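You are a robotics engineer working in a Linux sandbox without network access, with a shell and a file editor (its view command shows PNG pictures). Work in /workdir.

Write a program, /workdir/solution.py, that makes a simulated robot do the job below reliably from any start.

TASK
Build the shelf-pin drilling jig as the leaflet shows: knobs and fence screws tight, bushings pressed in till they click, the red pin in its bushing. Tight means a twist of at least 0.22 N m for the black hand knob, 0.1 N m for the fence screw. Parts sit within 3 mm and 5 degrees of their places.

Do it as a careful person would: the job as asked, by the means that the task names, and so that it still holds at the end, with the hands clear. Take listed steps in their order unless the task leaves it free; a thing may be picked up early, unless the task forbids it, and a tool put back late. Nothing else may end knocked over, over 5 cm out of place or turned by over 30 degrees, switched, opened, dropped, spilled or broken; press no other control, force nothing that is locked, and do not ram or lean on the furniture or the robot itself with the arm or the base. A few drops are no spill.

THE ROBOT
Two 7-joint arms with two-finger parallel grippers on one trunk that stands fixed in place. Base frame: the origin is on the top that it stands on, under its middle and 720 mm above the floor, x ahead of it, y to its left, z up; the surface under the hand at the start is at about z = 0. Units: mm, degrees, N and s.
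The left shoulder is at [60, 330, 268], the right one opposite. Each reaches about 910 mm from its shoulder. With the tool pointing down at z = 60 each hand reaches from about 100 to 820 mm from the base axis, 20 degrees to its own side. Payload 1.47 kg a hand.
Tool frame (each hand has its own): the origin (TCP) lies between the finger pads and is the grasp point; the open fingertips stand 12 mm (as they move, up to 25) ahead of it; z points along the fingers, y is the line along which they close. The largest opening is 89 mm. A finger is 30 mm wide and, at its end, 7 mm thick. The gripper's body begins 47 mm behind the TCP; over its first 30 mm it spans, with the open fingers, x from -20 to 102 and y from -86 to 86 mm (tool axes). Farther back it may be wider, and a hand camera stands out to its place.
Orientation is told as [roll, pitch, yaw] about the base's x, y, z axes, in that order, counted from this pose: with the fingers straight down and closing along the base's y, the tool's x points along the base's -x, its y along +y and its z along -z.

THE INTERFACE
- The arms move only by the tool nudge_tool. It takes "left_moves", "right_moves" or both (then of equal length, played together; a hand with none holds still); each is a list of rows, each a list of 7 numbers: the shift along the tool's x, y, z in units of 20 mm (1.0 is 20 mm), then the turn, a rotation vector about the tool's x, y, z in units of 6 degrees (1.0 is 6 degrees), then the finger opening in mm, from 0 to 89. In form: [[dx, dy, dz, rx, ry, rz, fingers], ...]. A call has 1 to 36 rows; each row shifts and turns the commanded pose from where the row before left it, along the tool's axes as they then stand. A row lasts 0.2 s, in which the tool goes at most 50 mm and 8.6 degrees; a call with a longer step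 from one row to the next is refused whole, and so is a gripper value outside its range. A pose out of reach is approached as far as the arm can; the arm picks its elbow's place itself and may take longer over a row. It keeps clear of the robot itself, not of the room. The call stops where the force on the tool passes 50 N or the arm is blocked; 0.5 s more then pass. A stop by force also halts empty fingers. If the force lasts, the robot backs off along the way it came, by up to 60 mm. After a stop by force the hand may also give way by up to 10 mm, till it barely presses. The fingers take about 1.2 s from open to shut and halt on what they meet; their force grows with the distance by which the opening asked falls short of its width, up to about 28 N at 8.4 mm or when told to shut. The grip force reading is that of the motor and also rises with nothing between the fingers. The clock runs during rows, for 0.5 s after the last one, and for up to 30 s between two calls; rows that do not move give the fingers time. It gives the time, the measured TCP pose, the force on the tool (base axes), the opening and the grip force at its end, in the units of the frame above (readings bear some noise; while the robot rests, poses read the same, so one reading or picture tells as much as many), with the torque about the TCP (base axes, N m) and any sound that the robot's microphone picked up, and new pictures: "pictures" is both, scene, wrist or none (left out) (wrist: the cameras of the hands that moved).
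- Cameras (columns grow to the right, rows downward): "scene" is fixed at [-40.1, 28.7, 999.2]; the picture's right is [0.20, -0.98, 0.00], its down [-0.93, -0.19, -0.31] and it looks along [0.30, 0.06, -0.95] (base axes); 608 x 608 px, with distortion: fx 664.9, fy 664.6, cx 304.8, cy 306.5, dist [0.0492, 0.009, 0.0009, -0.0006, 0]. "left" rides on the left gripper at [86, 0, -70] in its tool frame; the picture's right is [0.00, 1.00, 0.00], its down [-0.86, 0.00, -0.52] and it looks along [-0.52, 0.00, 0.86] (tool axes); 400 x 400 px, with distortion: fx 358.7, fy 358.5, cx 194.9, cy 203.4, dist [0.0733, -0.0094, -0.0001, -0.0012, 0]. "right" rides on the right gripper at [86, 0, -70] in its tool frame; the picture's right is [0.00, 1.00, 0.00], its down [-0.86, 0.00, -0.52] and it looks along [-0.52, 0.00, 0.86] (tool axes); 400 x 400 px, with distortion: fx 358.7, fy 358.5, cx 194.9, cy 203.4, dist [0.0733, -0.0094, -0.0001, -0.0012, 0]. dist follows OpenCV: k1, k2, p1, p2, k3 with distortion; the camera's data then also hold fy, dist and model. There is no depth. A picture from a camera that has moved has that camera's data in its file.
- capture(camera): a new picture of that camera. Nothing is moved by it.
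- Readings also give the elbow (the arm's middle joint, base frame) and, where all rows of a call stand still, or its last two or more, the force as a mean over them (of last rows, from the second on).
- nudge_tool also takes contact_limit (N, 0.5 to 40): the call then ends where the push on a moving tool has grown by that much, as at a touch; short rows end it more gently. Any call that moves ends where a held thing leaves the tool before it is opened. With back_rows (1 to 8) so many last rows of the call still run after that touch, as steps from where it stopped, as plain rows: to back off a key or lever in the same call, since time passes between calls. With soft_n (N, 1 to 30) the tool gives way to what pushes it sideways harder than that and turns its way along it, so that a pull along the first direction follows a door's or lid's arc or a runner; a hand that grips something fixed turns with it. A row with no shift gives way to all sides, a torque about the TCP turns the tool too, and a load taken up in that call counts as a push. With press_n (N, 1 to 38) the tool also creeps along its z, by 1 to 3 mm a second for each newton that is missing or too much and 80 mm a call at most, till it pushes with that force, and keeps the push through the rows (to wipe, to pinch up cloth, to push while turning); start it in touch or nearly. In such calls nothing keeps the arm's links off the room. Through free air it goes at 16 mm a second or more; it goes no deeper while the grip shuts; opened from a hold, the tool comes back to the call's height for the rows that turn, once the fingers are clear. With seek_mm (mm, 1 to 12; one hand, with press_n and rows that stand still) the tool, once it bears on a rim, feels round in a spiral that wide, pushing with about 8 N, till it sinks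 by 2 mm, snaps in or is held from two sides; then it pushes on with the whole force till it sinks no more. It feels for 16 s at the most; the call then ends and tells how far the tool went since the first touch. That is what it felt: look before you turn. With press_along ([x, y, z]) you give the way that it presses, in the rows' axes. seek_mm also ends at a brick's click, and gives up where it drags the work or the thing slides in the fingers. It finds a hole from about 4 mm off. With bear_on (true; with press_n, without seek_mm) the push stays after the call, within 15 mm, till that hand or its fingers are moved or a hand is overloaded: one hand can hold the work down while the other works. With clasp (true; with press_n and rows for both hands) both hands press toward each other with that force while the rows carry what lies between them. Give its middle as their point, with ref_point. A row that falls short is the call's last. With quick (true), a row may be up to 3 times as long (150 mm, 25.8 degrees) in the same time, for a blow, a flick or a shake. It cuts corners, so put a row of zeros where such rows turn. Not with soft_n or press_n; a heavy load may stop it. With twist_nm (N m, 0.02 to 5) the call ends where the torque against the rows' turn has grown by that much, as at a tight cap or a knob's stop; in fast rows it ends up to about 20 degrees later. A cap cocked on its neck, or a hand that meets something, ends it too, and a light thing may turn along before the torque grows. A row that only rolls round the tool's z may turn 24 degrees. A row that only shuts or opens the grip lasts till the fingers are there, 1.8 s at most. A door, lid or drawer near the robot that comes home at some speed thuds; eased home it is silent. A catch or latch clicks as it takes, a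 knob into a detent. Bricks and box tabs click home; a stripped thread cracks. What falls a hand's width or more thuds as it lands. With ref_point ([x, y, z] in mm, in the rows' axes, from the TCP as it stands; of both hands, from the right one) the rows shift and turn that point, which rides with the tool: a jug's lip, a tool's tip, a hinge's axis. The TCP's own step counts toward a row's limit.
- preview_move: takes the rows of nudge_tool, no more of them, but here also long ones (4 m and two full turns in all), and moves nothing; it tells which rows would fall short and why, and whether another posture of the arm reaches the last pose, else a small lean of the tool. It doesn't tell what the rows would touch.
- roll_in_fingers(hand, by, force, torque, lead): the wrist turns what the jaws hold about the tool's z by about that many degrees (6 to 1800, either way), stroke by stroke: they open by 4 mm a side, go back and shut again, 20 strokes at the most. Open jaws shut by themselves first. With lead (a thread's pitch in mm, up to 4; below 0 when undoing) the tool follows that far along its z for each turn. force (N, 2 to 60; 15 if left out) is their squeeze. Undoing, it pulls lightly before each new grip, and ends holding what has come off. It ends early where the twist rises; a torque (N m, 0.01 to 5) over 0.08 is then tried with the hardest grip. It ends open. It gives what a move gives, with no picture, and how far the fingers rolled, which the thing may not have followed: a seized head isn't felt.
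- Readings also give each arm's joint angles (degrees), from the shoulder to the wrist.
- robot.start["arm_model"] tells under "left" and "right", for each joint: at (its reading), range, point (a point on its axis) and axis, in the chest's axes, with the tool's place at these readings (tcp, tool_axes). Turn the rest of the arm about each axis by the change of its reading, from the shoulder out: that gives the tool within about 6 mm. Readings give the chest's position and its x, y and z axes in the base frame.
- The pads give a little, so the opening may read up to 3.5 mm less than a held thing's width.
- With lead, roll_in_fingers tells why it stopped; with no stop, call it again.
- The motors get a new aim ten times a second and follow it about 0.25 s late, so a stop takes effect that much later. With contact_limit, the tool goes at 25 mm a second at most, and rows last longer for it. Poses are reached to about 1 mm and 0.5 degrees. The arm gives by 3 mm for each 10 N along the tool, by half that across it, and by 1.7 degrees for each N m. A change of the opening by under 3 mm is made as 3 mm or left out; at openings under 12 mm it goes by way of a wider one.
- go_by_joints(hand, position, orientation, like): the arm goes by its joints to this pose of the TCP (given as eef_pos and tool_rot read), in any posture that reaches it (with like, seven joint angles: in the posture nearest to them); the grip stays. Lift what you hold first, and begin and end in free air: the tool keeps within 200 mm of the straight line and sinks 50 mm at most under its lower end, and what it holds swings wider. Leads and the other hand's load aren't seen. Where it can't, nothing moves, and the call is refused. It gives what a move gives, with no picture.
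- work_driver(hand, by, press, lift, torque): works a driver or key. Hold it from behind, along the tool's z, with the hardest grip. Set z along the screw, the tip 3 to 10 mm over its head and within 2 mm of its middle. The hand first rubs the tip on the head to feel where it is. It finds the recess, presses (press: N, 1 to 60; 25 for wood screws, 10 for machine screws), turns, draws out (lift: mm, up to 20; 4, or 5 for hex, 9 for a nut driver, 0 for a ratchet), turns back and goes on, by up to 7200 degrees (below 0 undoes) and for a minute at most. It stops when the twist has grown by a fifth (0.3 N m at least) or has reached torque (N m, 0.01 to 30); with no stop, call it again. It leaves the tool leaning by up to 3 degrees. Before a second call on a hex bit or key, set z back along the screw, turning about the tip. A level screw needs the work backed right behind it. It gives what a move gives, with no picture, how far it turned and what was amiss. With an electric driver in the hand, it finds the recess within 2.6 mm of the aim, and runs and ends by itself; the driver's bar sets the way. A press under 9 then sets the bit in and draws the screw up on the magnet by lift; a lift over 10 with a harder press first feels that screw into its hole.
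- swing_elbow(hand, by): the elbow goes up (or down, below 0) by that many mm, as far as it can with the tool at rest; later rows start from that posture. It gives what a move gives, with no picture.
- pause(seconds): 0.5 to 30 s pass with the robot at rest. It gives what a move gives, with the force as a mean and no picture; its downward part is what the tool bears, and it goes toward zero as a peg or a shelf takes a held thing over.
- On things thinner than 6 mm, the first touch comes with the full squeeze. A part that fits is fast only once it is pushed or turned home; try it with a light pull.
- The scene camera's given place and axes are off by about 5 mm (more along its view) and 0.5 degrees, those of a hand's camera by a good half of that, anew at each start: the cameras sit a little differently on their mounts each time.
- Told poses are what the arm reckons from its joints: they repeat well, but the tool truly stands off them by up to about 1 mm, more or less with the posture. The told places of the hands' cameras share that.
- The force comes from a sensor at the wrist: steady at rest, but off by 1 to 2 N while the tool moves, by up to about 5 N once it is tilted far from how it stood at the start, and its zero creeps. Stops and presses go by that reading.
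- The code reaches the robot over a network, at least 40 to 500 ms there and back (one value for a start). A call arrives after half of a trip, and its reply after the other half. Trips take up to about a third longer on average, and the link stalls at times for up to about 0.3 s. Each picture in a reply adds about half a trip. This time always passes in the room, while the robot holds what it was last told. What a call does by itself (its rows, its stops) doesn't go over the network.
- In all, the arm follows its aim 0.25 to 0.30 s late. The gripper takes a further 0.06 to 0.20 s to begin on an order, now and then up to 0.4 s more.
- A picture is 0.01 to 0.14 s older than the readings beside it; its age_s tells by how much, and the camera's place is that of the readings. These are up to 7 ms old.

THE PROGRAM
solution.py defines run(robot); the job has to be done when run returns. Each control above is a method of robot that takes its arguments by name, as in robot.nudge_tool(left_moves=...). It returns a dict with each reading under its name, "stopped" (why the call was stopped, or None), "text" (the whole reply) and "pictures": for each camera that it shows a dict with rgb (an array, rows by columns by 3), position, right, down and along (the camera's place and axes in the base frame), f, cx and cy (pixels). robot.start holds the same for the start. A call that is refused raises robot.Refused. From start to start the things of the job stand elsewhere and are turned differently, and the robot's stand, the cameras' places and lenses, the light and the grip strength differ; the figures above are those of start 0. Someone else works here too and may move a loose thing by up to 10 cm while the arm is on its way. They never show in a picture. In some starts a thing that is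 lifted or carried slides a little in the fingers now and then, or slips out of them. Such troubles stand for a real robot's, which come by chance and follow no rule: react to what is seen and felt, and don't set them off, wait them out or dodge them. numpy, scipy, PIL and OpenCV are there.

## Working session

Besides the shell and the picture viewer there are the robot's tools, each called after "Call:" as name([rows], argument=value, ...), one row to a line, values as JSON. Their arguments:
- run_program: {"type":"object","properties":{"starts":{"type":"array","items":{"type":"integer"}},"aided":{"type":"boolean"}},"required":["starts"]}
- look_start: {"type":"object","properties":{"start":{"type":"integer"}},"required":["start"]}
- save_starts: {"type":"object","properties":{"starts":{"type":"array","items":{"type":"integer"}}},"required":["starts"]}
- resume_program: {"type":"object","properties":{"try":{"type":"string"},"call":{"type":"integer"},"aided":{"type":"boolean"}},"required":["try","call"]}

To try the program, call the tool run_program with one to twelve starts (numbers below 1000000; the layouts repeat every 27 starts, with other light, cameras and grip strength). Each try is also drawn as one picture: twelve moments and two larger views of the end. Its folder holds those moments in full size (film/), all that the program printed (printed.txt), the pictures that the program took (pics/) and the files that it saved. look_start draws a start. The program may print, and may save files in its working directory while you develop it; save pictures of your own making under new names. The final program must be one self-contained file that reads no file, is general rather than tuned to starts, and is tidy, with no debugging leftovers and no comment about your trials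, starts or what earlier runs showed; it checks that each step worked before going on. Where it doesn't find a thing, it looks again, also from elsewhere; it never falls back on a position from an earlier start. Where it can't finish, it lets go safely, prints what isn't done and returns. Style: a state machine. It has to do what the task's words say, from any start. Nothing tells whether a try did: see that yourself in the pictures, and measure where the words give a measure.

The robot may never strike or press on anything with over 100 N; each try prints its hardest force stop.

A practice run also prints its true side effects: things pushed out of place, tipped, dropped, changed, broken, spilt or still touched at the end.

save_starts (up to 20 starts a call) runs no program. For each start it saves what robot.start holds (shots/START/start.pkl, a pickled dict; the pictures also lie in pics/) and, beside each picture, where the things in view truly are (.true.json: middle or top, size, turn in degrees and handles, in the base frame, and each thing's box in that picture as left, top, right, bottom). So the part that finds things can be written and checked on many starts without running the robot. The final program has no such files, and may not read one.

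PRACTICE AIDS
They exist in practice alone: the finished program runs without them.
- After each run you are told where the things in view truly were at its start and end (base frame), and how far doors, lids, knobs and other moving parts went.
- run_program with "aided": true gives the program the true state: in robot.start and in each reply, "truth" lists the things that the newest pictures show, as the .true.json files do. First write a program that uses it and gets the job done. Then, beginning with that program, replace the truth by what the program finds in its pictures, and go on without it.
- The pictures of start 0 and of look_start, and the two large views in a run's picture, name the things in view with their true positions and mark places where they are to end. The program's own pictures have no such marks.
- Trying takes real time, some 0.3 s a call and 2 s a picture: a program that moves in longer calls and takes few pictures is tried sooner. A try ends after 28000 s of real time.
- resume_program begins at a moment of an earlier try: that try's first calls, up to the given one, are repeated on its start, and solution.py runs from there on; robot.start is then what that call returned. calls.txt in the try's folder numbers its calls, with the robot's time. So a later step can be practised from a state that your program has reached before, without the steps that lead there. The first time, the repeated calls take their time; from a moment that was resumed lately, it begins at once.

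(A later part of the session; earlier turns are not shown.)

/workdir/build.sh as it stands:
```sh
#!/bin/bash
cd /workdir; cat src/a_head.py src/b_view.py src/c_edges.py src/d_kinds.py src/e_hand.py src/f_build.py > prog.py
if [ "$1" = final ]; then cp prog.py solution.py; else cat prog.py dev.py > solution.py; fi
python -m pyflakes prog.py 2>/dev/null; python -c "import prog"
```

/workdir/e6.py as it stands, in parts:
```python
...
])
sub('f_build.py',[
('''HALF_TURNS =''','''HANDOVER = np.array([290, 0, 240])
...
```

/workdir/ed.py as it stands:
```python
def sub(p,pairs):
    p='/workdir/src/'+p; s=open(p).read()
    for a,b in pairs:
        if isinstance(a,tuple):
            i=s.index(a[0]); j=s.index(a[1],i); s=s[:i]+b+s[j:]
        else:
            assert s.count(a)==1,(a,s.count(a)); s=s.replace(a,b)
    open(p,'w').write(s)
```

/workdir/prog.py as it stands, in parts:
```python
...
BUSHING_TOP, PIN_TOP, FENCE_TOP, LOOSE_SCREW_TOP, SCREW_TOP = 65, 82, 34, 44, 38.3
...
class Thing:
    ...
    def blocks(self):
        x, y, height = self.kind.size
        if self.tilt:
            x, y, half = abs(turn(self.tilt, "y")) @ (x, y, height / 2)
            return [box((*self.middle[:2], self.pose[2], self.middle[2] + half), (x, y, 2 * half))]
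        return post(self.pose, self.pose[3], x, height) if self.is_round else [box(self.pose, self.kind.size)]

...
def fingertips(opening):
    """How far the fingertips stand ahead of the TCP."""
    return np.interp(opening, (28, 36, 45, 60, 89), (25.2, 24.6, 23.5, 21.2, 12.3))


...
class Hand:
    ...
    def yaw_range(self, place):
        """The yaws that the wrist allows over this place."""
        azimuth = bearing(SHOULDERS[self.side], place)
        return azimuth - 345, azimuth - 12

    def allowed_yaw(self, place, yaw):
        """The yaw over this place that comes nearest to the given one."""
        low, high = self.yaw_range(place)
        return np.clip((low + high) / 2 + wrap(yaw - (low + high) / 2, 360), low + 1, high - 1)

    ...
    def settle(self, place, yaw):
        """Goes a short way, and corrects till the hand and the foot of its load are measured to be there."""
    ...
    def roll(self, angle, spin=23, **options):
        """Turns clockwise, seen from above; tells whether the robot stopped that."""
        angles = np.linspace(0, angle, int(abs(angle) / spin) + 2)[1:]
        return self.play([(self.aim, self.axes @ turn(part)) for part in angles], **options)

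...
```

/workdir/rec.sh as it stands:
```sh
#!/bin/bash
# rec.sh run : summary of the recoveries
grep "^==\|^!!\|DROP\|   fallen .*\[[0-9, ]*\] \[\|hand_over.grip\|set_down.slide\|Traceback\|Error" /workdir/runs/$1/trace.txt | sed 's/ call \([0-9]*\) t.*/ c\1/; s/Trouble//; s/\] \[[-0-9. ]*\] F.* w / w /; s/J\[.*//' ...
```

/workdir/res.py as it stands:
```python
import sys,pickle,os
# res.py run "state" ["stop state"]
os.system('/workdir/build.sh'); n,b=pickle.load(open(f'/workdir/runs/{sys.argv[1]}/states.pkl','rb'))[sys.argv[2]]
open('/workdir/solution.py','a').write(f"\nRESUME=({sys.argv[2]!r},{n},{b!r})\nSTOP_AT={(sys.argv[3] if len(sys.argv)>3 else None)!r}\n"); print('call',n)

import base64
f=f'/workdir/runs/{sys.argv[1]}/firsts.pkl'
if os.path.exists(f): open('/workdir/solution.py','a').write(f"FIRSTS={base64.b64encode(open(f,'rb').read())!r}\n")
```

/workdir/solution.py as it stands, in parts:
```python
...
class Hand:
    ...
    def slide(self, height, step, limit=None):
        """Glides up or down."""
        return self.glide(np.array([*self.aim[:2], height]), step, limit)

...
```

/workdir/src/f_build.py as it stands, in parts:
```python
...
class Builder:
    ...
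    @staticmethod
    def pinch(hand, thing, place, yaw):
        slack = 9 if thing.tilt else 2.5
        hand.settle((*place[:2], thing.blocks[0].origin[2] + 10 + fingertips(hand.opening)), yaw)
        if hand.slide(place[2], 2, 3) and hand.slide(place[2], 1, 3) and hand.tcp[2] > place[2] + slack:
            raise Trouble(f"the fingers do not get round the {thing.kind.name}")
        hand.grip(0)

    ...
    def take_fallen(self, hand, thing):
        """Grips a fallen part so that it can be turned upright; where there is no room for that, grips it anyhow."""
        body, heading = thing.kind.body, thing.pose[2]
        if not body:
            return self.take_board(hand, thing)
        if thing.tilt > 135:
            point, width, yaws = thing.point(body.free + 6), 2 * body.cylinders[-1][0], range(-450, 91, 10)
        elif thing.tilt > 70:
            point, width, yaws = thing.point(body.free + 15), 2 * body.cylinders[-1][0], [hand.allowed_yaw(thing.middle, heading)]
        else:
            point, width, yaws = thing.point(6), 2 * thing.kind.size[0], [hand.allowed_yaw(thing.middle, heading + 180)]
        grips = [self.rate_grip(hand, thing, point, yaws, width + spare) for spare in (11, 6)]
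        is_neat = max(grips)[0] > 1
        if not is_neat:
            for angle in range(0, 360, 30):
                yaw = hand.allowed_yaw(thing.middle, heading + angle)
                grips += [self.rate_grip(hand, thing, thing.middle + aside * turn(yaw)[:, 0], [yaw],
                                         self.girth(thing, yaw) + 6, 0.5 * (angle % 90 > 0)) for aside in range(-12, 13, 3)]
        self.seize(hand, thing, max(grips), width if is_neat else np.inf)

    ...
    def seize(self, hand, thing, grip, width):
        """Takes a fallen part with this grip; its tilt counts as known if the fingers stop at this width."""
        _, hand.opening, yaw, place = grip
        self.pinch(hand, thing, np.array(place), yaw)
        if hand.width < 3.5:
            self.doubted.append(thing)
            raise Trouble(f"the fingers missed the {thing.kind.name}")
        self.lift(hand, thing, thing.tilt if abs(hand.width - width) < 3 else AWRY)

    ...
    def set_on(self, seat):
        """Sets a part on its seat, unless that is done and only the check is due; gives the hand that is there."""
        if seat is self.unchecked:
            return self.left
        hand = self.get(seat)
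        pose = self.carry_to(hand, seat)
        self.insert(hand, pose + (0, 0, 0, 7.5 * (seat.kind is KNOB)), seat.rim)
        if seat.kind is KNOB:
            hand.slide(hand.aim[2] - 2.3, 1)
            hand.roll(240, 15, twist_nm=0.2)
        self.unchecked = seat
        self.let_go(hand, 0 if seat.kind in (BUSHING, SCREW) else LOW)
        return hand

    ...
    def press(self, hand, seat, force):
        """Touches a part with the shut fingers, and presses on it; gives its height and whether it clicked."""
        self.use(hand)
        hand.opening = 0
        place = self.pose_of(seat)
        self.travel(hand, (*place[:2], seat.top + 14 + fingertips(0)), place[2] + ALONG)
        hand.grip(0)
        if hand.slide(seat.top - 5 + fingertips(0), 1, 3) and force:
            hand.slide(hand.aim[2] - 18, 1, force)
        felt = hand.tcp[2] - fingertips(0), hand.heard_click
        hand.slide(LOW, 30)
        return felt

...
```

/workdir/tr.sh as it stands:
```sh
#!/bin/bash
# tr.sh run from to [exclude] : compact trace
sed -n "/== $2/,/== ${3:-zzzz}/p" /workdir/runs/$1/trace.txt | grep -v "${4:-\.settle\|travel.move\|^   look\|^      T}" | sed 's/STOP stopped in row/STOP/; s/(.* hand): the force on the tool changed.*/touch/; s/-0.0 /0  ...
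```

```bash
cd /workdir; sed -n '700,745p' runs/068_start307/trace.txt | cut -c1-200; grep -n "" runs/068_start307/calls.txt | sed -n 535,548p | cut -c1-260
```

```text
#522 1160 r insert.settle [246.3 185.1 111.4] [0.0 0.4 -90.0] F[0.0 -0.2 0.2] Tz0.01 w 33.9 J[54 18 -9]  
#523 1163 r insert.slide [247.0 184.5 106.9] [0.0 0.4 -90.0] F[0.6 -0.6 0.3] Tz0.01 w 33.9 J[54 18 -9]  STOP stopped in row 9 (right hand): the force on the tool changed by as much as was asked; the c
#524 1164 r insert.slide [246.0 185.3 111.2] [0.0 0.4 -90.0] F[-0.2 -0.1 0.0] Tz0.00 w 33.9 J[54 18 -9]  
#525 1166 r settle.move [246.3 184.5 111.3] [0.2 -0.1 -90.0] F[0.0 0.0 0.0] Tz0.00 w 33.9 J[54 18 -9]  
#526 1166 r insert.settle [245.7 184.0 111.1] [-0.3 -0.2 -90.0] F[0.1 -0.1 0.2] Tz0.00 w 33.9 J[54 18 -9]  
#527 1168 r insert.settle [246.1 183.9 111.2] [0.2 0.0 -89.5] F[0.1 -0.3 0.2] Tz0.01 w 33.9 J[54 18 -9]  
#528 1171 r insert.slide [246.8 183.9 105.8] [0.2 -0.1 -89.5] F[0.3 0.0 0.4] Tz0.00 w 33.9 J[54 18 -10]  STOP stopped in row 11 (right hand): the force on the tool changed by as much as was asked; the
#529 1173 r insert.slide [246.7 184.1 99.5] [-0.2 -0.1 -89.5] F[0.6 -0.4 1.0] Tz0.01 w 33.9 J[54 18 -10]  STOP stopped in row 4 (right hand): the force on the tool changed by as much as was asked; the
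#530 1174 r set_on.slide [246.6 184.1 99.5] [-0.1 -0.1 -89.5] F[2.0 -0.8 3.9] Tz0.03 w 33.9 J[54 18 -10]  
#531 1178 r set_on.roll [247.1 182.6 99.0] [0.1 0.1 39.8] F[1.0 -4.4 6.0] Tz0.02 w 33.9 J[128 -74 56]  
#532 1180 r let_go.grip [247.1 182.5 98.9] [0.1 0.1 39.7] F[-0.4 -0.4 0.2] Tz0.02 w 42.9 J[128 -74 56]  
#533 1181 r let_go.slide [246.6 183.7 104.1] [0.1 0.0 39.7] F[-0.1 -0.6 0.2] Tz0.00 w 42.9 J[128 -74 56]  
#534 1182 r let_go.slide [246.3 183.9 106.0] [0.1 0.0 39.7] F[-0.1 -0.2 0.1] Tz0.00 w 42.9 J[128 -75 56]  
#535 1184 r let_go.slide [247.1 182.0 119.3] [0.1 0.0 40.1] F[-0.2 -0.1 0.1] Tz0.00 w 42.9 J[129 -77 56]  
#536 1185 r let_go.slide [247.3 182.0 120.2] [0.1 0.0 40.2] F[0.1 -0.2 0.1] Tz0.00 w 42.9 J[129 -77 56]  
#537 1186 r let_go.slide [247.4 181.9 120.1] [0.1 0.1 40.1] F[-0.1 -0.1 0.1] Tz0.01 w 42.9 J[129 -77 56]  
#538 1187 r let_go.slide [247.4 181.9 120.1] [0.1 0.1 40.1] F[-0.1 0.0 0.1] Tz0.00 w 42.9 J[129 -77 56]  
!! start knob 2 OutOfReach('the right hand did not get to its place')
#539 1188 r free_hands.grip [247.4 181.9 120.1] [0.1 0.1 40.1] F[0.1 -0.2 0.1] Tz0.01 w 52.8 J[129 -77 56]  
#540 1189 r free_hands.slide [247.4 181.9 120.1] [0.1 0.1 40.1] F[0.0 -0.1 0.2] Tz0.00 w 52.8 J[129 -77 56]  
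#541 1190 r free_hands.slide [247.4 181.9 120.1] [0.1 0.1 40.1] F[0.0 -0.1 0.1] Tz0.00 w 52.8 J[129 -77 56]  
#542 1191 r free_hands.slide [247.4 181.9 120.1] [0.1 0.1 40.1] F[0.0 0.0 0.0] Tz0.00 w 52.8 J[129 -77 56]  
#543 1193 r free_hands.grip [247.4 181.9 120.0] [0.1 0.1 40.1] F[0.2 -0.1 0.0] Tz0.00 w 62.7 J[129 -77 56]  
#544 1194 r free_hands.slide [247.4 181.9 120.0] [0.1 0.1 40.1] F[0.0 0.0 0.2] Tz0.00 w 62.7 J[129 -77 56]  
#545 1195 r free_hands.slide [247.4 181.9 120.0] [0.1 0.1 40.1] F[0.0 0.0 0.1] Tz0.00 w 62.7 J[129 -77 56]  
#546 1196 r free_hands.slide [247.4 181.9 120.0] [0.1 0.1 40.1] F[0.2 0.0 0.2] Tz0.00 w 62.7 J[129 -77 56]  
#547 1197 r free_hands.grip [247.4 181.9 120.0] [0.1 0.1 40.1] F[0.0 -0.2 0.0] Tz0.01 w 72.9 J[129 -77 56]  
#548 1198 r free_hands.slide [247.4 181.9 120.0] [0.1 0.1 40.1] F[0.2 -0.1 0.1] Tz0.01 w 72.9 J[129 -77 56]  
#549 1199 r free_hands.slide [247.4 181.9 120.0] [0.1 0.1 40.1] F[0.2 -0.1 0.1] Tz0.00 w 72.9 J[129 -77 56]  
#550 1200 r free_hands.slide [247.4 181.9 120.0] [0.1 0.1 40.1] F[0.1 -0.1 0.0] Tz0.00 w 72.9 J[129 -77 56]  
#551 1202 r free_hands.grip [247.4 181.9 120.0] [0.1 0.1 40.1] F[-0.1 0.1 0.0] Tz0.00 w 82.8 J[129 -77 56]  
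#552 1203 r free_hands.slide [247.4 181.9 120.0] [0.1 0.1 40.1] F[0.0 -0.2 0.1] Tz0.00 w 82.8 J[129 -77 56]  
#553 1204 r free_hands.slide [247.4 181.9 120.0] [0.1 0.1 40.1] F[0.1 -0.2 0.0] Tz0.00 w 82.8 J[129 -77 56]  
#554 1205 r free_hands.slide [247.4 181.9 120.0] [0.1 0.1 40.1] F[0.1 -0.2 0.1] Tz0.00 w 82.8 J[129 -77 56]  
#555 1206 r free_hands.grip [247.4 181.9 120.0] [0.1 0.1 40.1] F[0.0 -0.1 0.0] Tz0.00 w 88.8 J[129 -77 56]  
#556 1207 r free_hands.slide [247.4 181.9 120.0] [0.1 0.1 40.1] F[0.0 -0.2 0.2] Tz0.00 w 88.8 J[129 -77 56]  
#557 1208 r free_hands.slide [247.4 181.9 120.0] [0.1 0.1 40.1] F[0.2 -0.2 0.0] Tz0.00 w 88.8 J[129 -77 56]  
#558 1209 r free_hands.slide [247.4 181.9 120.0] [0.1 0.1 40.1] F[0.1 -0.1 0.1] Tz0.00 w 88.8 J[129 -77 56]  
#559 1210 r free_hands.grip [247.4 181.9 120.0] [0.1 0.1 40.1] F[-0.1 0.0 0.0] Tz0.00 w 88.8 J[129 -77 56]  
#560 1212 r free_hands.slide [247.4 181.9 120.0] [0.1 0.1 40.1] F[-0.1 0.0 0.1] Tz0.01 w 88.8 J[129 -77 56]  
#561 1213 r free_hands.slide [247.4 181.9 120.0] [0.1 0.1 40.1] F[0.1 -0.2 0.0] Tz0.00 w 88.8 J[129 -77 56]  
#562 1214 r free_hands.slide [247.4 181.9 120.0] [0.1 0.1 40.1] F[0.1 -0.2 0.1] Tz-0.01 w 88.8 J[129 -77 56]  
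#563 1215 r free_hands.grip [247.4 181.9 120.0] [0.1 0.1 40.1] F[0.0 -0.1 0.0] Tz0.00 w 88.8 J[129 -77 56]  
#564 1216 r free_hands.slide [247.4 181.9 120.0] [0.1 0.1 40.1] F[0.2 0.0 0.1] Tz0.00 w 88.8 J[129 -77 56]  
#565 1217 r free_hands.slide [247.4 181.9 119.9] [0.1 0.1 40.1] F[-0.1 -0.2 0.1] Tz0.01 w 88.8 J[129 -77 56]  
#566 1218 r free_hands.slide [247.4 181.9 119.9] [0.1 0.1 40.1] F[0.0 -0.2 0.1] Tz0.00 w 88.8 J[129 -77 56]  
535:535 1183.5 s nudge_tool
536:536 1184.6 s nudge_tool
537:537 1185.6 s nudge_tool
538:538 1186.7 s nudge_tool
539:539 1188.2 s nudge_tool
540:540 1189.2 s nudge_tool
541:541 1190.3 s nudge_tool
542:542 1191.3 s nudge_tool
543:543 1192.8 s nudge_tool
544:544 1193.8 s nudge_tool
545:545 1194.9 s nudge_tool
546:546 1196.0 s nudge_tool
547:547 1197.2 s nudge_tool
548:548 1198.3 s nudge_tool
```

```bash
cd /workdir; W=900 ./rec.sh 068_start314 | tail -12; W=150 ./tr.sh 068_start314 "press in bushing 6" "fit pin 1" | grep -v "find \(spacer\|knob\|washer\|screw\|driver\|pin\|fence\|base\)" | tail -75
```

```text
== set screw 1 c1103
== set screw 2 c1136 ;!! set screw 2 ('the fingers do not get round the screw')
== set screw 2 c1183 ;   fallen screw [347, 348, 349, 350] [273.4 165.6 22.8] head 81 tilt 84 q 0.44 ;!! set screw 2 ('the fingers do not get round the screw')
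== set screw 2 c1238 ;   fallen screw [366, 367, 368, 369] [277.5 162.1 22.8] head 81 tilt 84 q 0.45 ;!! set screw 2 ('the fingers do not get round the screw')
== set screw 2 c1289 ;   fallen screw [385, 386, 387, 388] [292.3 -69.3 22.8] head 120 tilt 84 q 0.53 ;!! set screw 2 ('the right hand was stopped on its way')
== set screw 2 c1336 ;!! set screw 2 ('the screw is not where it was')
== set screw 2 c1381 ;!! GIVEUP set screw 2
== take the driver c1383
== drive screw 1 c1383
== drive screw 2 c1383
== put the driver back c1383
== withdraw c1383
!! press in bushing 6 Trouble('the bushing has slipped from the fingers')
#632 1331 l unwind.take_posture [300.6 539.3 319.5] y-89.9 F[-1.0 1.4 -0.5] w 88.8 J[10 -35 -23]  
   find bushing [157, 158, 159, 160, 161] [488.1 483.1 0 33.0] 0.76*0.51
   find bushing [157, 158, 159, 160, 161, 162, 163, 164, 165, 166, 167, 168, 169, 170]
   fallen bushing  [269.8 173.9 26.3] head 260 tilt 80 q 0.50
   fallen bushing  [243.4 191.6 20.5] head 0 tilt 0 q 0.42
== press in bushing 6 call 644 t 1349.5
#646 1365 r unwind.take_posture [300.5 -540.3 319.9] y-89.9 F[-1.1 -0.8 -0.8] w 88.8 J[10 -36 -23]  
   find bushing [171, 172, 173, 174]
   fallen bushing  [269.0 175.4 26.3] head 261 tilt 80 q 0.41
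   fallen bushing [171, 172, 173, 174] [269.2 174.9 26.3] head 264 tilt 80 q 0.45
#655 1385 l settle.move [282.9 169.3 78.6] [-0.8 0.3 -6.3] F[-3.6 -3.0 15.0] Tz0.12 w 35.2 J[78 -50 -35]  
#656 1386 l settle.move [282.7 168.4 77.6] [-0.9 -0.3 -6.2] F[-7.0 -9.4 25.4] Tz0.06 w 37.2 J[78 -50 -36]  
#657 1388 l settle.move [283.2 170.3 77.4] [-1.0 0.3 -6.1] F[-9.1 -13.8 36.2] Tz0.08 w 38.5 J[78 -50 -35]  
!! press in bushing 6 OutOfReach('the left hand did not get to its place')
#658 1389 l free_hands.grip [280.0 178.8 62.7] [1.4 0.1 -5.9] F[-0.1 -1.2 4.7] Tz0.05 w 51.5 J[78 -50 -37]  
#659 1392 l free_hands.slide [278.0 180.2 158.1] [1.7 0 -6.0] F[-1.3 1.3 -0.3] w 48.8 J[75 -38 -31]  
#662 1403 l unwind.take_posture [300.0 538.9 320.0] y-89.7 F[-1.0 1.6 -0.1] w 48.8 J[10 -35 -23]  
#682 1440 l unwind.take_posture [300.9 538.6 320.3] y-90.1 F[-0.9 1.6 -0.7] w 88.8 J[10 -36 -23]  
   find bushing [176, 177, 178, 179, 180] [488.3 482.2 0 33.0] 0.47*0.46
   find bushing [176, 177, 178, 179, 180, 181, 182, 183, 184, 185, 186, 187, 188, 189]
   fallen bushing  [245.8 -71.5 26.3] head 308 tilt 80 q 0.38
   fallen bushing  [276.3 171.2 26.3] head 267 tilt 80 q 0.52
   fallen bushing  [246.3 -71.7 26.3] head 308 tilt 80 q 0.40
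   fallen bushing  [111.3 -300.7 8.3] head 123 tilt 80 q 0.62
   fallen bushing  [90.7 -279.5 8.3] head 325 tilt 80 q 0.64
   fallen bushing  [508.1 324.4 8.3] head 84 tilt 80 q 0.70
   fallen bushing  [507.9 293.0 8.3] head 276 tilt 80 q 0.60
== press in bushing 6 call 694 t 1459.2
#696 1477 r unwind.take_posture [299.9 -540.8 320.2] y-90.1 F[-0.9 -1.3 -0.7] Tz-0.03 w 88.8 J[10 -36 -23]  
!! press in bushing 6 OutOfReach('the left hand did not get to its place')
#718 1526 l unwind.take_posture [300.7 539.2 320.8] y-90.0 F[-1.3 1.7 -0.6] w 88.8 J[10 -36 -23]  
   find bushing [191, 192, 193, 194, 195] [487.9 483.5 0 33.0] 0.59*0.50
   find bushing [191, 192, 193, 194, 195, 196, 197, 198, 199, 200, 201, 202, 203, 204]
   fallen bushing  [275.6 171.8 26.3] head 264 tilt 80 q 0.54
   fallen bushing  [249.3 190.6 20.5] head 0 tilt 0 q 0.41
== press in bushing 6 call 730 t 1544.7
#732 1560 r unwind.take_posture [300.5 -541.0 320.1] y-89.9 F[-1.1 -1.0 -0.5] Tz-0.03 w 88.8 J[10 -36 -22]  
   find bushing [205, 206, 207, 208]
   fallen bushing  [274.5 171.3 26.3] head 107 tilt 80 q 0.37
!! press in bushing 6 Trouble('the bushing is not where it was')
#741 1578 l free_hands.grip [275.5 171.7 141.6] y33.6 F[-1.4 1.6 -0.3] w 39.2 J[68 -33 -25]  
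#742 1580 l free_hands.slide [275.7 171.7 160.3] y33.6 F[-1.0 1.7 -0.8] w 39.2 J[68 -31 -24]  
#744 1589 l unwind.take_posture [300.1 539.8 320.7] y-90.1 F[-1.1 1.7 -0.3] w 39.2 J[10 -36 -23]  
#764 1626 l unwind.take_posture [300.4 539.2 320.8] y-90.1 F[-1.4 1.7 -0.9] w 88.5 J[10 -36 -23]  
   find bushing [210, 211, 212, 213, 214] [488.0 483.5 0 33.0] 0.65*0.49
   find bushing [210, 211, 212, 213, 214, 215, 216, 217, 218, 219, 220, 221, 222, 223]
   fallen bushing  [275.8 171.9 26.3] head 266 tilt 80 q 0.54
   fallen bushing  [250.3 190.7 20.5] head 0 tilt 0 q 0.43
   fallen bushing  [276.5 176.1 30.5] head 60 tilt 0 q 0.48
   fallen bushing  [111.1 -300.4 8.3] head 126 tilt 80 q 0.61
   fallen bushing  [508.2 324.5 8.3] head 84 tilt 80 q 0.70
== press in bushing 6 call 776 t 1644.6
#778 1663 r swing_out.take_posture [237.3 -227.2 320.0] y-149.8 F[-0.5 -1.0 -0.7] w 60.0 J[85 -26 -25]  
#780 1667 r reach_in.swing [164.8 -270.2 93.5] [0 -24.1 -150.3] F[-0.5 -1.2 -0.9] Tz-0.06 w 60.0 J[78 -56 -38]  
#781 1673 r fetch.reach_in [147.8 -280.1 47.6] [0 -24.1 -150.3] F[-0.6 -1.2 -0.7] Tz-0.05 w 60.0 J[74 -64 -47]  
#782 1674 r fetch.reach_in [147.8 -280.1 47.6] [0 -24.1 -150.3] F[-0.5 -1.2 -0.8] Tz-0.06 w 60.0 J[74 -64 -47]  
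#783 1675 r fetch.reach_in [147.8 -280.1 47.6] [0 -24.1 -150.3] F[-0.6 -1.3 -0.8] Tz-0.06 w 60.0 J[74 -64 -47]  
#784 1677 r reach_in.grip [147.8 -280.1 47.5] [0 -24.1 -150.3] F[-0.5 -1.2 -0.8] Tz-0.06 w 0 J[74 -64 -47]  
!! press in bushing 6 Trouble('the fingers missed the bushing')
#785 1678 r free_hands.grip [147.8 -280.1 47.5] [0 -24.1 -150.3] F[-0.5 -1.2 -0.9] Tz-0.06 w 10.0 J[74 -64 -47]  
#786 1681 r stand_up.swing [207.5 -245.2 203.4] [0 -24.1 -150.3] Tz-0.03 w 10.0 J[88 -46 -24]  
#787 1682 r stand_up.swing [208.0 -245.6 203.2] y-150.3 F[-0.8 -1.0 -1.1] w 10.0 J[77 -31 -31]  
#789 1689 r unwind.take_posture [299.4 -540.7 319.4] y-89.8 F[-0.8 -1.1 -0.8] w 10.0 J[10 -36 -23]  
#809 1726 l unwind.take_posture [300.4 538.9 320.6] y-90.0 F[-0.9 2.1 -0.8] w 88.5 J[10 -36 -23]  
   find bushing [225, 226, 227, 228, 229] [487.6 482.4 0 33.0] 0.59*0.45
   find bushing [225, 226, 227, 228, 229, 230, 231, 232, 233, 234, 235, 236, 237, 238]
   fallen bushing  [246.6 -71.5 26.3] head 306 tilt 80 q 0.41
   fallen bushing  [276.2 171.9 26.3] head 262 tilt 80 q 0.55
   fallen bushing  [508.1 324.9 8.3] head 84 tilt 80 q 0.69
   fallen bushing  [111.0 -300.6 8.3] head 125 tilt 80 q 0.59
== press in bushing 6 call 821 t 1744.5
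!! GIVEUP press in bushing 6
#823 1762 r unwind.take_posture [299.8 -540.7 320.1] y-90.0 F[-0.5 -1.1 -0.9] w 88.5 J[10 -36 -23]  
== fit pin 1 call 823 t 1761.6
```

```bash
cd /workdir; python - <<'EOF'
from ed import sub
sub('f_build.py',[("hand.roll(240, 15, twist_nm=0.2)","hand.roll(min(240, hand.yaw - hand.yaw_range(pose)[0] - 5), 15, twist_nm=0.2)")])
EOF
for d in runs/0[3-6]*; do if [ -f $d/trace.txt ] && ! grep -q "DROP\|PUT" $d/trace.txt && grep -q "slipped" $d/trace.txt; then echo "$d: $(grep -c '' $d/trace.txt) $(tail -n2 $d/printed.txt | head -1 | cut -c1-50)"; grep -B1 "^!!.*slipped" $d/trace.txt | grep -v "^--" | cut -c1-75 | paste - - | sed 's/Trouble.*//' ; fi; done 2>/dev/null | cut -c1-130
```

```text
runs/033_start91: 1754 Not done: "press in bushing 6" and all that follow
#94 199 l take.slide [349.2 355.7 56.4] [0.2 0.2 -180.0] F[0.1 0.0 0.0] Tz0	!! fit spacer 2 
#640 1223 l travel.move [252.7 294.0 160.2] [0.2 0.4 -90.4] F[0.3 -0.1 -0.7	!! press in bushing 4 
runs/048_start174: 1248 The jig is built.
#629 1275 l travel.move [354.8 67.3 160.9] [0.2 0.1 -88.2] F[0.4 -0.1 -0.8]	!! fit fence 1 
#665 1357 l lift.slide [436.5 137.9 59.3] [0.0 0.0 -92.2] F[0.6 0.1 -0.8] T	!! fit fence 1 
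runs/049_start189: 611 Not done: "start knob 2" and all that follows it.
#231 444 l lift.slide [444.5 220.1 59.5] [0.1 0.0 -90.0] F[-0.1 0.1 -0.8] T	!! start knob 2 
#271 554 l travel.move [139.5 94.0 103.7] [0.0 -0.1 179.8] F[0.1 0.0 -0.8] 	!! start knob 2 
runs/049_start192: 1519 The jig is built.
#591 1094 l lift.slide [253.6 365.1 74.4] [0.1 0.4 -89.9] F[0.9 0.4 -0.7] T	!! press in bushing 2 
#712 1350 l travel.move [252.2 215.3 160.0] [0.0 0.2 -90.3] F[0.9 0.6 -1.2]	!! press in bushing 5 
runs/049_start200: 1072 Not done: "press in bushing 6" and all that follow
#573 1155 l travel.move [251.4 318.1 160.0] [0.4 0.2 -90.4] F[0.1 1.0 0.7] 	!! press in bushing 6 
runs/056_start261: 1936 Not done: "press in bushing 6" and all that follow
#197 416 l let_go.slide [253.0 399.3 217.4] [0.1 0.0 -160.1] F[-0.1 -0.2 0.	!! fit spacer 1 
#293 630 l let_go.slide [-20.1 139.3 159.9] [0.0 -0.1 180.0] F[0.0 0.1 0.7]	!! fit spacer 2 
#419 875 l let_go.slide [164.5 511.2 218.0] [0.0 0.1 -120.0] F[0.1 0.0 0.9]	!! start knob 1 
#566 1184 l let_go.slide [228.2 232.0 217.1] [-0.3 0.1 150.2] F[0.1 0.6 1.0	!! press in bushing 1 
#663 1369 l let_go.slide [197.5 467.2 217.7] [-0.1 -0.1 -135.2] F[0.7 0.0 1	!! press in bushing 2 
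#744 1544 l let_go.slide [30.0 560.1 160.5] [-0.1 0.1 179.7] F[0.4 -0.3 1.5	!! press in bushing 3 
runs/057_start262: 695 Not done: "fit spacer 1" and all that follows it.
#82 175 l let_go.slide [-69.0 119.4 160.8] [0.2 0.0 -180.0] F[0.0 -0.3 0.5]	!! fit spacer 1 
runs/058_start262: 986 The jig is built.
#221 399 l let_go.slide [30.5 558.3 160.1] [0.2 0.1 -179.9] F[0.3 0.0 0.1] 	!! start knob 1 
#385 760 l let_go.slide [92.4 511.5 217.5] [0.1 -0.2 -99.8] F[0.1 -0.1 0.1]	!! press in bushing 1 
#505 985 r let_go.slide [262.7 -294.7 217.9] [0.2 -0.1 -170.1] F[-0.8 -0.2 	!! fit pin 1 
#620 1224 r let_go.slide [233.6 -430.9 217.4] [0.2 0.1 149.9] F[-0.8 0.0 -0	!! set screw 1 
runs/059_start292: 1409 The jig is built.
#648 1163 l travel.move [252.1 265.0 160.0] [-0.1 0.3 -90.0] F[0.0 -0.3 0.5	!! press in bushing 3 
runs/060_start293: 610 Not done: "fit fence 1" and all that follows it.
   look 5	!! fit fence 1 
runs/061_start293: 575 Not done: "fit fence 1" and all that follows it.
   look 6	!! fit fence 1 
runs/062_start293: 977 fit fence 1: the fence has slipped (put (35, 0, 8,
   look 6	!! fit fence 1 
   look 43	!! fit fence 1 
   look 80	!! fit fence 1 
   look 168	!! fit fence 1 
   look 206	!! fit fence 1 
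   look 244	!! fit fence 1 
runs/064_start295: 704 Not done: "fit guide bar 1" and all that follows i
   look 6	!! fit guide bar 1 
runs/065_start295: 1343 Not done: "fit guide bar 1" and all that follows i
   look 6	!! fit guide bar 1 
   look 156	!! fit guide bar 1 
   look 226	!! fit guide bar 1 
```

```bash
cd /workdir; python - <<'EOF'
from ed import sub
sub('f_build.py',[
("""            for angle in range(0, 360, 30):
                yaw = hand.allowed_yaw(thing.middle, heading + angle)
""","""            for angle in (*range(0, 360, 30), *(self.jig[2] - heading + np.arange(0, 360, 90))):
                yaw = hand.allowed_yaw(thing.middle, heading + angle)
"""),
("""    def pinch(hand, thing, place, yaw):
        slack = 9 if thing.tilt else 2.5
        hand.settle((*place[:2], thing.blocks[0].origin[2] + 10 + fingertips(hand.opening)), yaw)
""","""    def pinch(hand, thing, place, yaw, wary=False):
        \"\"\"Feels the fingers down round a thing, if wary from above all its neighbours, and shuts them.\"\"\"
        slack, top = 9 if thing.tilt else 2.5, max(thing.blocks[0].origin[2], PIN_TOP * wary)
        hand.settle((*place[:2], top + 10 + fingertips(hand.opening)), yaw)
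"""),
("""        _, hand.opening, yaw, place = grip
        self.pinch(hand, thing, np.array(place), yaw)
""","""        merit, hand.opening, yaw, place = grip
        self.pinch(hand, thing, np.array(place), yaw, wary=merit < 2.5)
"""),
])
EOF
python res.py 068_start314 "press in bushing 6+1" "fit pin 1"
```

```text
call 644
```

Call:
resume_program(try="068_start314", call=644, aided=true)

```text
start 314: the program ran to its end; ended at 1522 s after 73 calls; force stops 1, the hardest at 60 N; side effects: none; picture: runs/069_start314/film.png
truly, at the start (base frame, mm): jig base middle [270.0, 60.0, 37.0], turned -90.0 degrees; guide bar middle [366.0, 76.0, 9.0], turned -89.0 degrees; jig fence middle [425.0, 119.0, 10.0], turned -98.0 degrees; jig spacer middle [369.0, 271.0, 10.0], turned -74.0 degrees; fender washer middle [252.0, -182.0, 24.0], turned -83.0 degrees; jig spacer middle [354.0, 370.0, 10.0], turned -74.0 degrees; fender washer middle [269.0, -222.0, 24.0], turned -89.0 degrees; index pin middle [306.0, -245.0, 26.0], turned -90.0 degrees; drill bushing middle [254.0, 365.0, 21.0], turned -90.0 degrees; drill bushing middle [254.0, 315.0, 21.0], turned -90.0 degrees; drill bushing middle [254.0, 265.0, 21.0], turned -90.0 degrees; drill bushing middle [306.0, 365.0, 21.0], turned -90.0 degrees; drill bushing middle [306.0, 315.0, 21.0], turned -90.0 degrees; drill bushing middle [306.0, 265.0, 21.0], turned -90.0 degrees; black hand knob middle [465.0, 287.0, 11.0], turned -91.0 degrees; fence screw middle [306.0, -145.0, 21.0], turned -90.0 degrees
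truly, at the end (base frame, mm): jig base middle [268.0, 59.0, 37.0], turned -89.0 degrees; guide bar middle [246.0, 59.0, 47.0], turned -89.0 degrees; jig fence middle [425.0, 119.0, 10.0], turned -98.0 degrees; jig spacer middle [243.0, 183.0, 28.0], turned -44.0 degrees; fender washer middle [252.0, -182.0, 24.0], turned -83.0 degrees; jig spacer middle [249.0, -67.0, 28.0], turned 8.0 degrees; fender washer middle [269.0, -222.0, 24.0], turned -89.0 degrees; index pin middle [306.0, -245.0, 26.0], turned -90.0 degrees; drill bushing middle [246.0, 43.0, 53.0], turned -89.0 degrees; drill bushing middle [247.0, 11.0, 53.0], turned -89.0 degrees; drill bushing middle [245.0, 107.0, 53.0], turned -89.0 degrees; drill bushing middle [248.0, -21.0, 53.0], turned -89.0 degrees; drill bushing middle [246.0, 75.0, 53.0], turned -89.0 degrees; drill bushing middle [244.0, 139.0, 53.0], turned 158.0 degrees; black hand knob middle [249.0, -67.0, 76.0], turned 30.0 degrees; fence screw middle [306.0, -145.0, 21.0], turned -90.0 degrees
calls 717 t 1522.0 cpu 3
```

```bash
cd /workdir; grep -n "STOP.*passed\|^!!\|^==" runs/069_start314/trace.txt | cut -c1-220; grep -B6 -A3 "STOP.*passed" runs/069_start314/trace.txt | cut -c1-150 | head -30
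```

```text
17:== press in bushing 6 call 644 t 0
105:#716 1521 r press.slide [245.1 140.3 89.6] [0.1 -0.2 -88.8] F[-0.9 -0.8 -0.5] Tz-0.02 w 0.0 J[49 20 -10]  STOP stopped in row 1 (right hand): the force on the tool passed its limit at 60 N (the readings are from afte
107:== fit pin 1 call 717 t 1522.0
#710 1508 r let_go.slide [243.8 137.4 105.1] [-0.2 0.1 -88.7] F[-1.1 -1.1 -0.7] Tz-0.03 w 26.8 J[48 21 -8]  
#711 1509 r let_go.slide [243.8 137.4 105.1] [-0.2 0.0 -88.7] F[-1.2 -1.1 -0.7] Tz-0.02 w 26.8 J[49 21 -8]  
#712 1510 r travel.move [244.5 138.7 104.0] [-0.2 0.0 -88.7] F[-1.0 -1.2 -0.8] Tz-0.02 w 0.0 J[49 21 -8]  
#713 1511 r press.grip [244.5 138.6 104.0] [-0.2 0.0 -88.7] F[-1.0 -1.2 -0.8] Tz-0.02 w 0.0 J[49 21 -8]  
#714 1515 r press.slide [244.7 139.1 90.7] [-0.2 0.0 -88.7] F[-0.9 -1.0 -0.2] Tz-0.02 w 0.0 J[49 20 -9]  STOP stopped in row 16 (right hand): the forc
#715 1519 r press.slide [245.2 140.3 89.5] [0.1 -0.1 -88.7] F[-6.4 -15.6 30.9] Tz-0.02 w 0.0 J[49 20 -9] snap 
#716 1521 r press.slide [245.1 140.3 89.6] [0.1 -0.2 -88.8] F[-0.9 -0.8 -0.5] Tz-0.02 w 0.0 J[49 20 -10]  STOP stopped in row 1 (right hand): the forc
#717 1522 r press.slide [244.6 139.3 160.0] [0.2 0.0 -88.7] F[-1.1 -1.4 -0.8] Tz-0.02 w 0.0 J[48 22 -6]  
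== fit pin 1 call 717 t 1522.0
```

```bash
cd /workdir; grep -h -B1 "STOP.*passed" runs/059*/trace.txt runs/049*/trace.txt runs/048*/trace.txt | grep -v "^--" | sed 's/STOP stopped in row/ROW/; s/(.* hand): the force on the tool//; s/(the readings.*//; s/J\[[^]]*\]//' | cut -c1-150 | head -50; echo; grep -h -A1 "press.slide.*snap\|press.slide.*click" runs/059_start29[0-3]/trace.txt | grep "snap\|click" | sed 's/STOP stopped in row/ROW/; s/(.* hand): the force on the tool//; s/; the c.*//; s/J\[[^]]*\]//' | cut -c1-150 | head -24
```

```text
#476 855 l press.slide [248.5 -20.3 90.7] [-0.1 -0.2 -90.0] F[0.1 -0.4 0.9] Tz0.01 w 0.0   ROW 16  changed by as much as was asked; the commanded pose
#477 859 l press.slide [248.9 -20.4 89.5] [-0.3 0.1 -90.1] F[0.0 -0.2 -0.1] Tz0.01 w 0.0  snap ROW 17  passed its limit at 50 N 

#577 1010 l press.slide [246.1 -20.8 90.0] [0.0 0.2 -89.4] F[-0.4 1.3 1.6] Tz0.02 w 0.0  snap ROW 18  changed by as much as was asked
#600 1056 l press.slide [246.7 10.5 90.2] [0.0 0.2 -89.6] F[0.3 -0.3 0.8] Tz0.01 w 0.0  snap ROW 17  changed by as much as was asked
#621 1094 l press.slide [246.4 42.7 90.4] [0.0 0.1 -89.1] F[-0.4 0.2 -0.3] Tz0.00 w 0.0  snap ROW 15  changed by as much as was asked
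#642 1151 l press.slide [246.4 73.6 89.9] [0.1 0.2 -89.1] F[0.3 -0.1 0.5] Tz0.02 w 0.0  snap ROW 17  changed by as much as was asked
#670 1214 l press.slide [245.4 111.5 90.1] [-0.1 -0.3 -87.8] F[-0.2 0.3 1.0] Tz0.02 w 0.0  snap ROW 17  changed by as much as was asked
#695 1277 l press.slide [244.3 139.6 89.8] [-0.4 -0.1 -86.7] F[-0.4 -0.4 1.4] Tz0.01 w 0.0  snap ROW 16  changed by as much as was asked
#588 1024 l press.slide [250.3 -20.1 89.9] [-0.1 -0.2 -89.5] F[0.0 0.3 2.0] Tz-0.01 w 0.0  snap ROW 18  changed by as much as was asked
#615 1074 l press.slide [250.0 12.0 89.6] [0.3 0.1 -89.6] F[0.3 -0.1 0.6] Tz-0.01 w 0.0  snap ROW 18  changed by as much as was asked
#639 1116 l press.slide [249.6 44.0 90.0] [-0.1 0.1 -89.7] F[0.1 -0.2 0.2] Tz-0.01 w 0.0  snap ROW 18  changed by as much as was asked
#663 1178 l press.slide [249.1 76.0 89.8] [-0.4 -0.2 -89.7] F[-0.3 0.8 2.8] Tz-0.01 w 0.0  snap ROW 17  changed by as much as was asked
#690 1221 l press.slide [249.8 104.7 89.8] [0.0 0.1 -90.4] F[-0.7 0.0 1.4] Tz0.00 w 0.0  snap ROW 17  changed by as much as was asked
#718 1269 l press.slide [251.1 136.7 89.8] [0.0 0.1 -90.2] F[0.2 0.1 -0.3] Tz-0.02 w 0.0  snap ROW 14  changed by as much as was asked
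#607 1090 l press.slide [247.8 -20.0 89.6] [-0.3 0.0 -90.5] F[-0.1 0.5 1.9] Tz-0.03 w 0.0  snap ROW 19  changed by as much as was asked
#634 1142 l press.slide [248.0 12.5 89.7] [-0.1 -0.1 -90.7] F[0.2 -0.6 0.9] Tz-0.03 w 0.0  snap ROW 17  changed by as much as was asked
#716 1303 l press.slide [249.4 44.4 89.6] [0.0 0.0 -90.5] F[0.7 0.1 0.9] Tz-0.02 w 0.0  snap ROW 16  changed by as much as was asked
#740 1347 l press.slide [248.8 75.7 89.7] [0.0 0.0 -90.8] F[0.4 -0.6 1.1] Tz-0.01 w 0.0  snap ROW 17  changed by as much as was asked
#769 1415 l press.slide [249.4 107.4 89.7] [0.3 -0.1 -90.7] F[0.9 -0.4 1.1] Tz-0.02 w 0.0  snap ROW 15  changed by as much as was asked
#839 1626 l press.slide [252.0 139.6 89.6] [-0.2 -0.2 -90.1] F[0.5 0.0 0.8] Tz-0.02 w 0.0  snap ROW 17  changed by as much as was asked
#521 974 l press.slide [248.1 -21.0 89.6] [-0.2 -0.1 -90.5] F[-0.2 0.2 0.2] Tz0.00 w 0.0  snap ROW 17  changed by as much as was asked
#549 1026 l press.slide [251.4 8.4 89.7] [-0.3 0.3 -90.2] F[0.5 -0.5 -0.1] Tz-0.01 w 0.0  snap ROW 18  changed by as much as was asked
#570 1082 l press.slide [250.9 40.2 89.8] [-0.2 0.3 -90.0] F[0.6 -0.5 -0.3] Tz0.00 w 0.0  snap ROW 16  changed by as much as was asked
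#593 1139 l press.slide [250.6 68.4 89.7] [0.0 0.2 -89.7] F[0.7 0.2 -0.4] Tz0.00 w 0.0  snap ROW 17  changed by as much as was asked
#620 1200 l press.slide [251.0 97.2 90.0] [0.0 -0.2 -90.4] F[0.1 0.0 -0.9] Tz-0.01 w 0.0  snap ROW 15  changed by as much as was asked
#653 1256 l press.slide [254.4 131.0 89.6] [0.0 -0.2 -91.0] F[0.0 -0.3 -0.1] Tz-0.03 w 0.0  snap ROW 17  changed by as much as was asked
```

```bash
cd /workdir; python - <<'EOF'
from ed import sub
sub('f_build.py',[("hand.slide(hand.aim[2] - 18, 1, force)","hand.slide(hand.aim[2] - 24, 1, force)")])
EOF
./build.sh; tail -n1 solution.py
```

```text
STOP_AT=None; RESUME=None; DROP={}; SEED=0; SKIP=()
```

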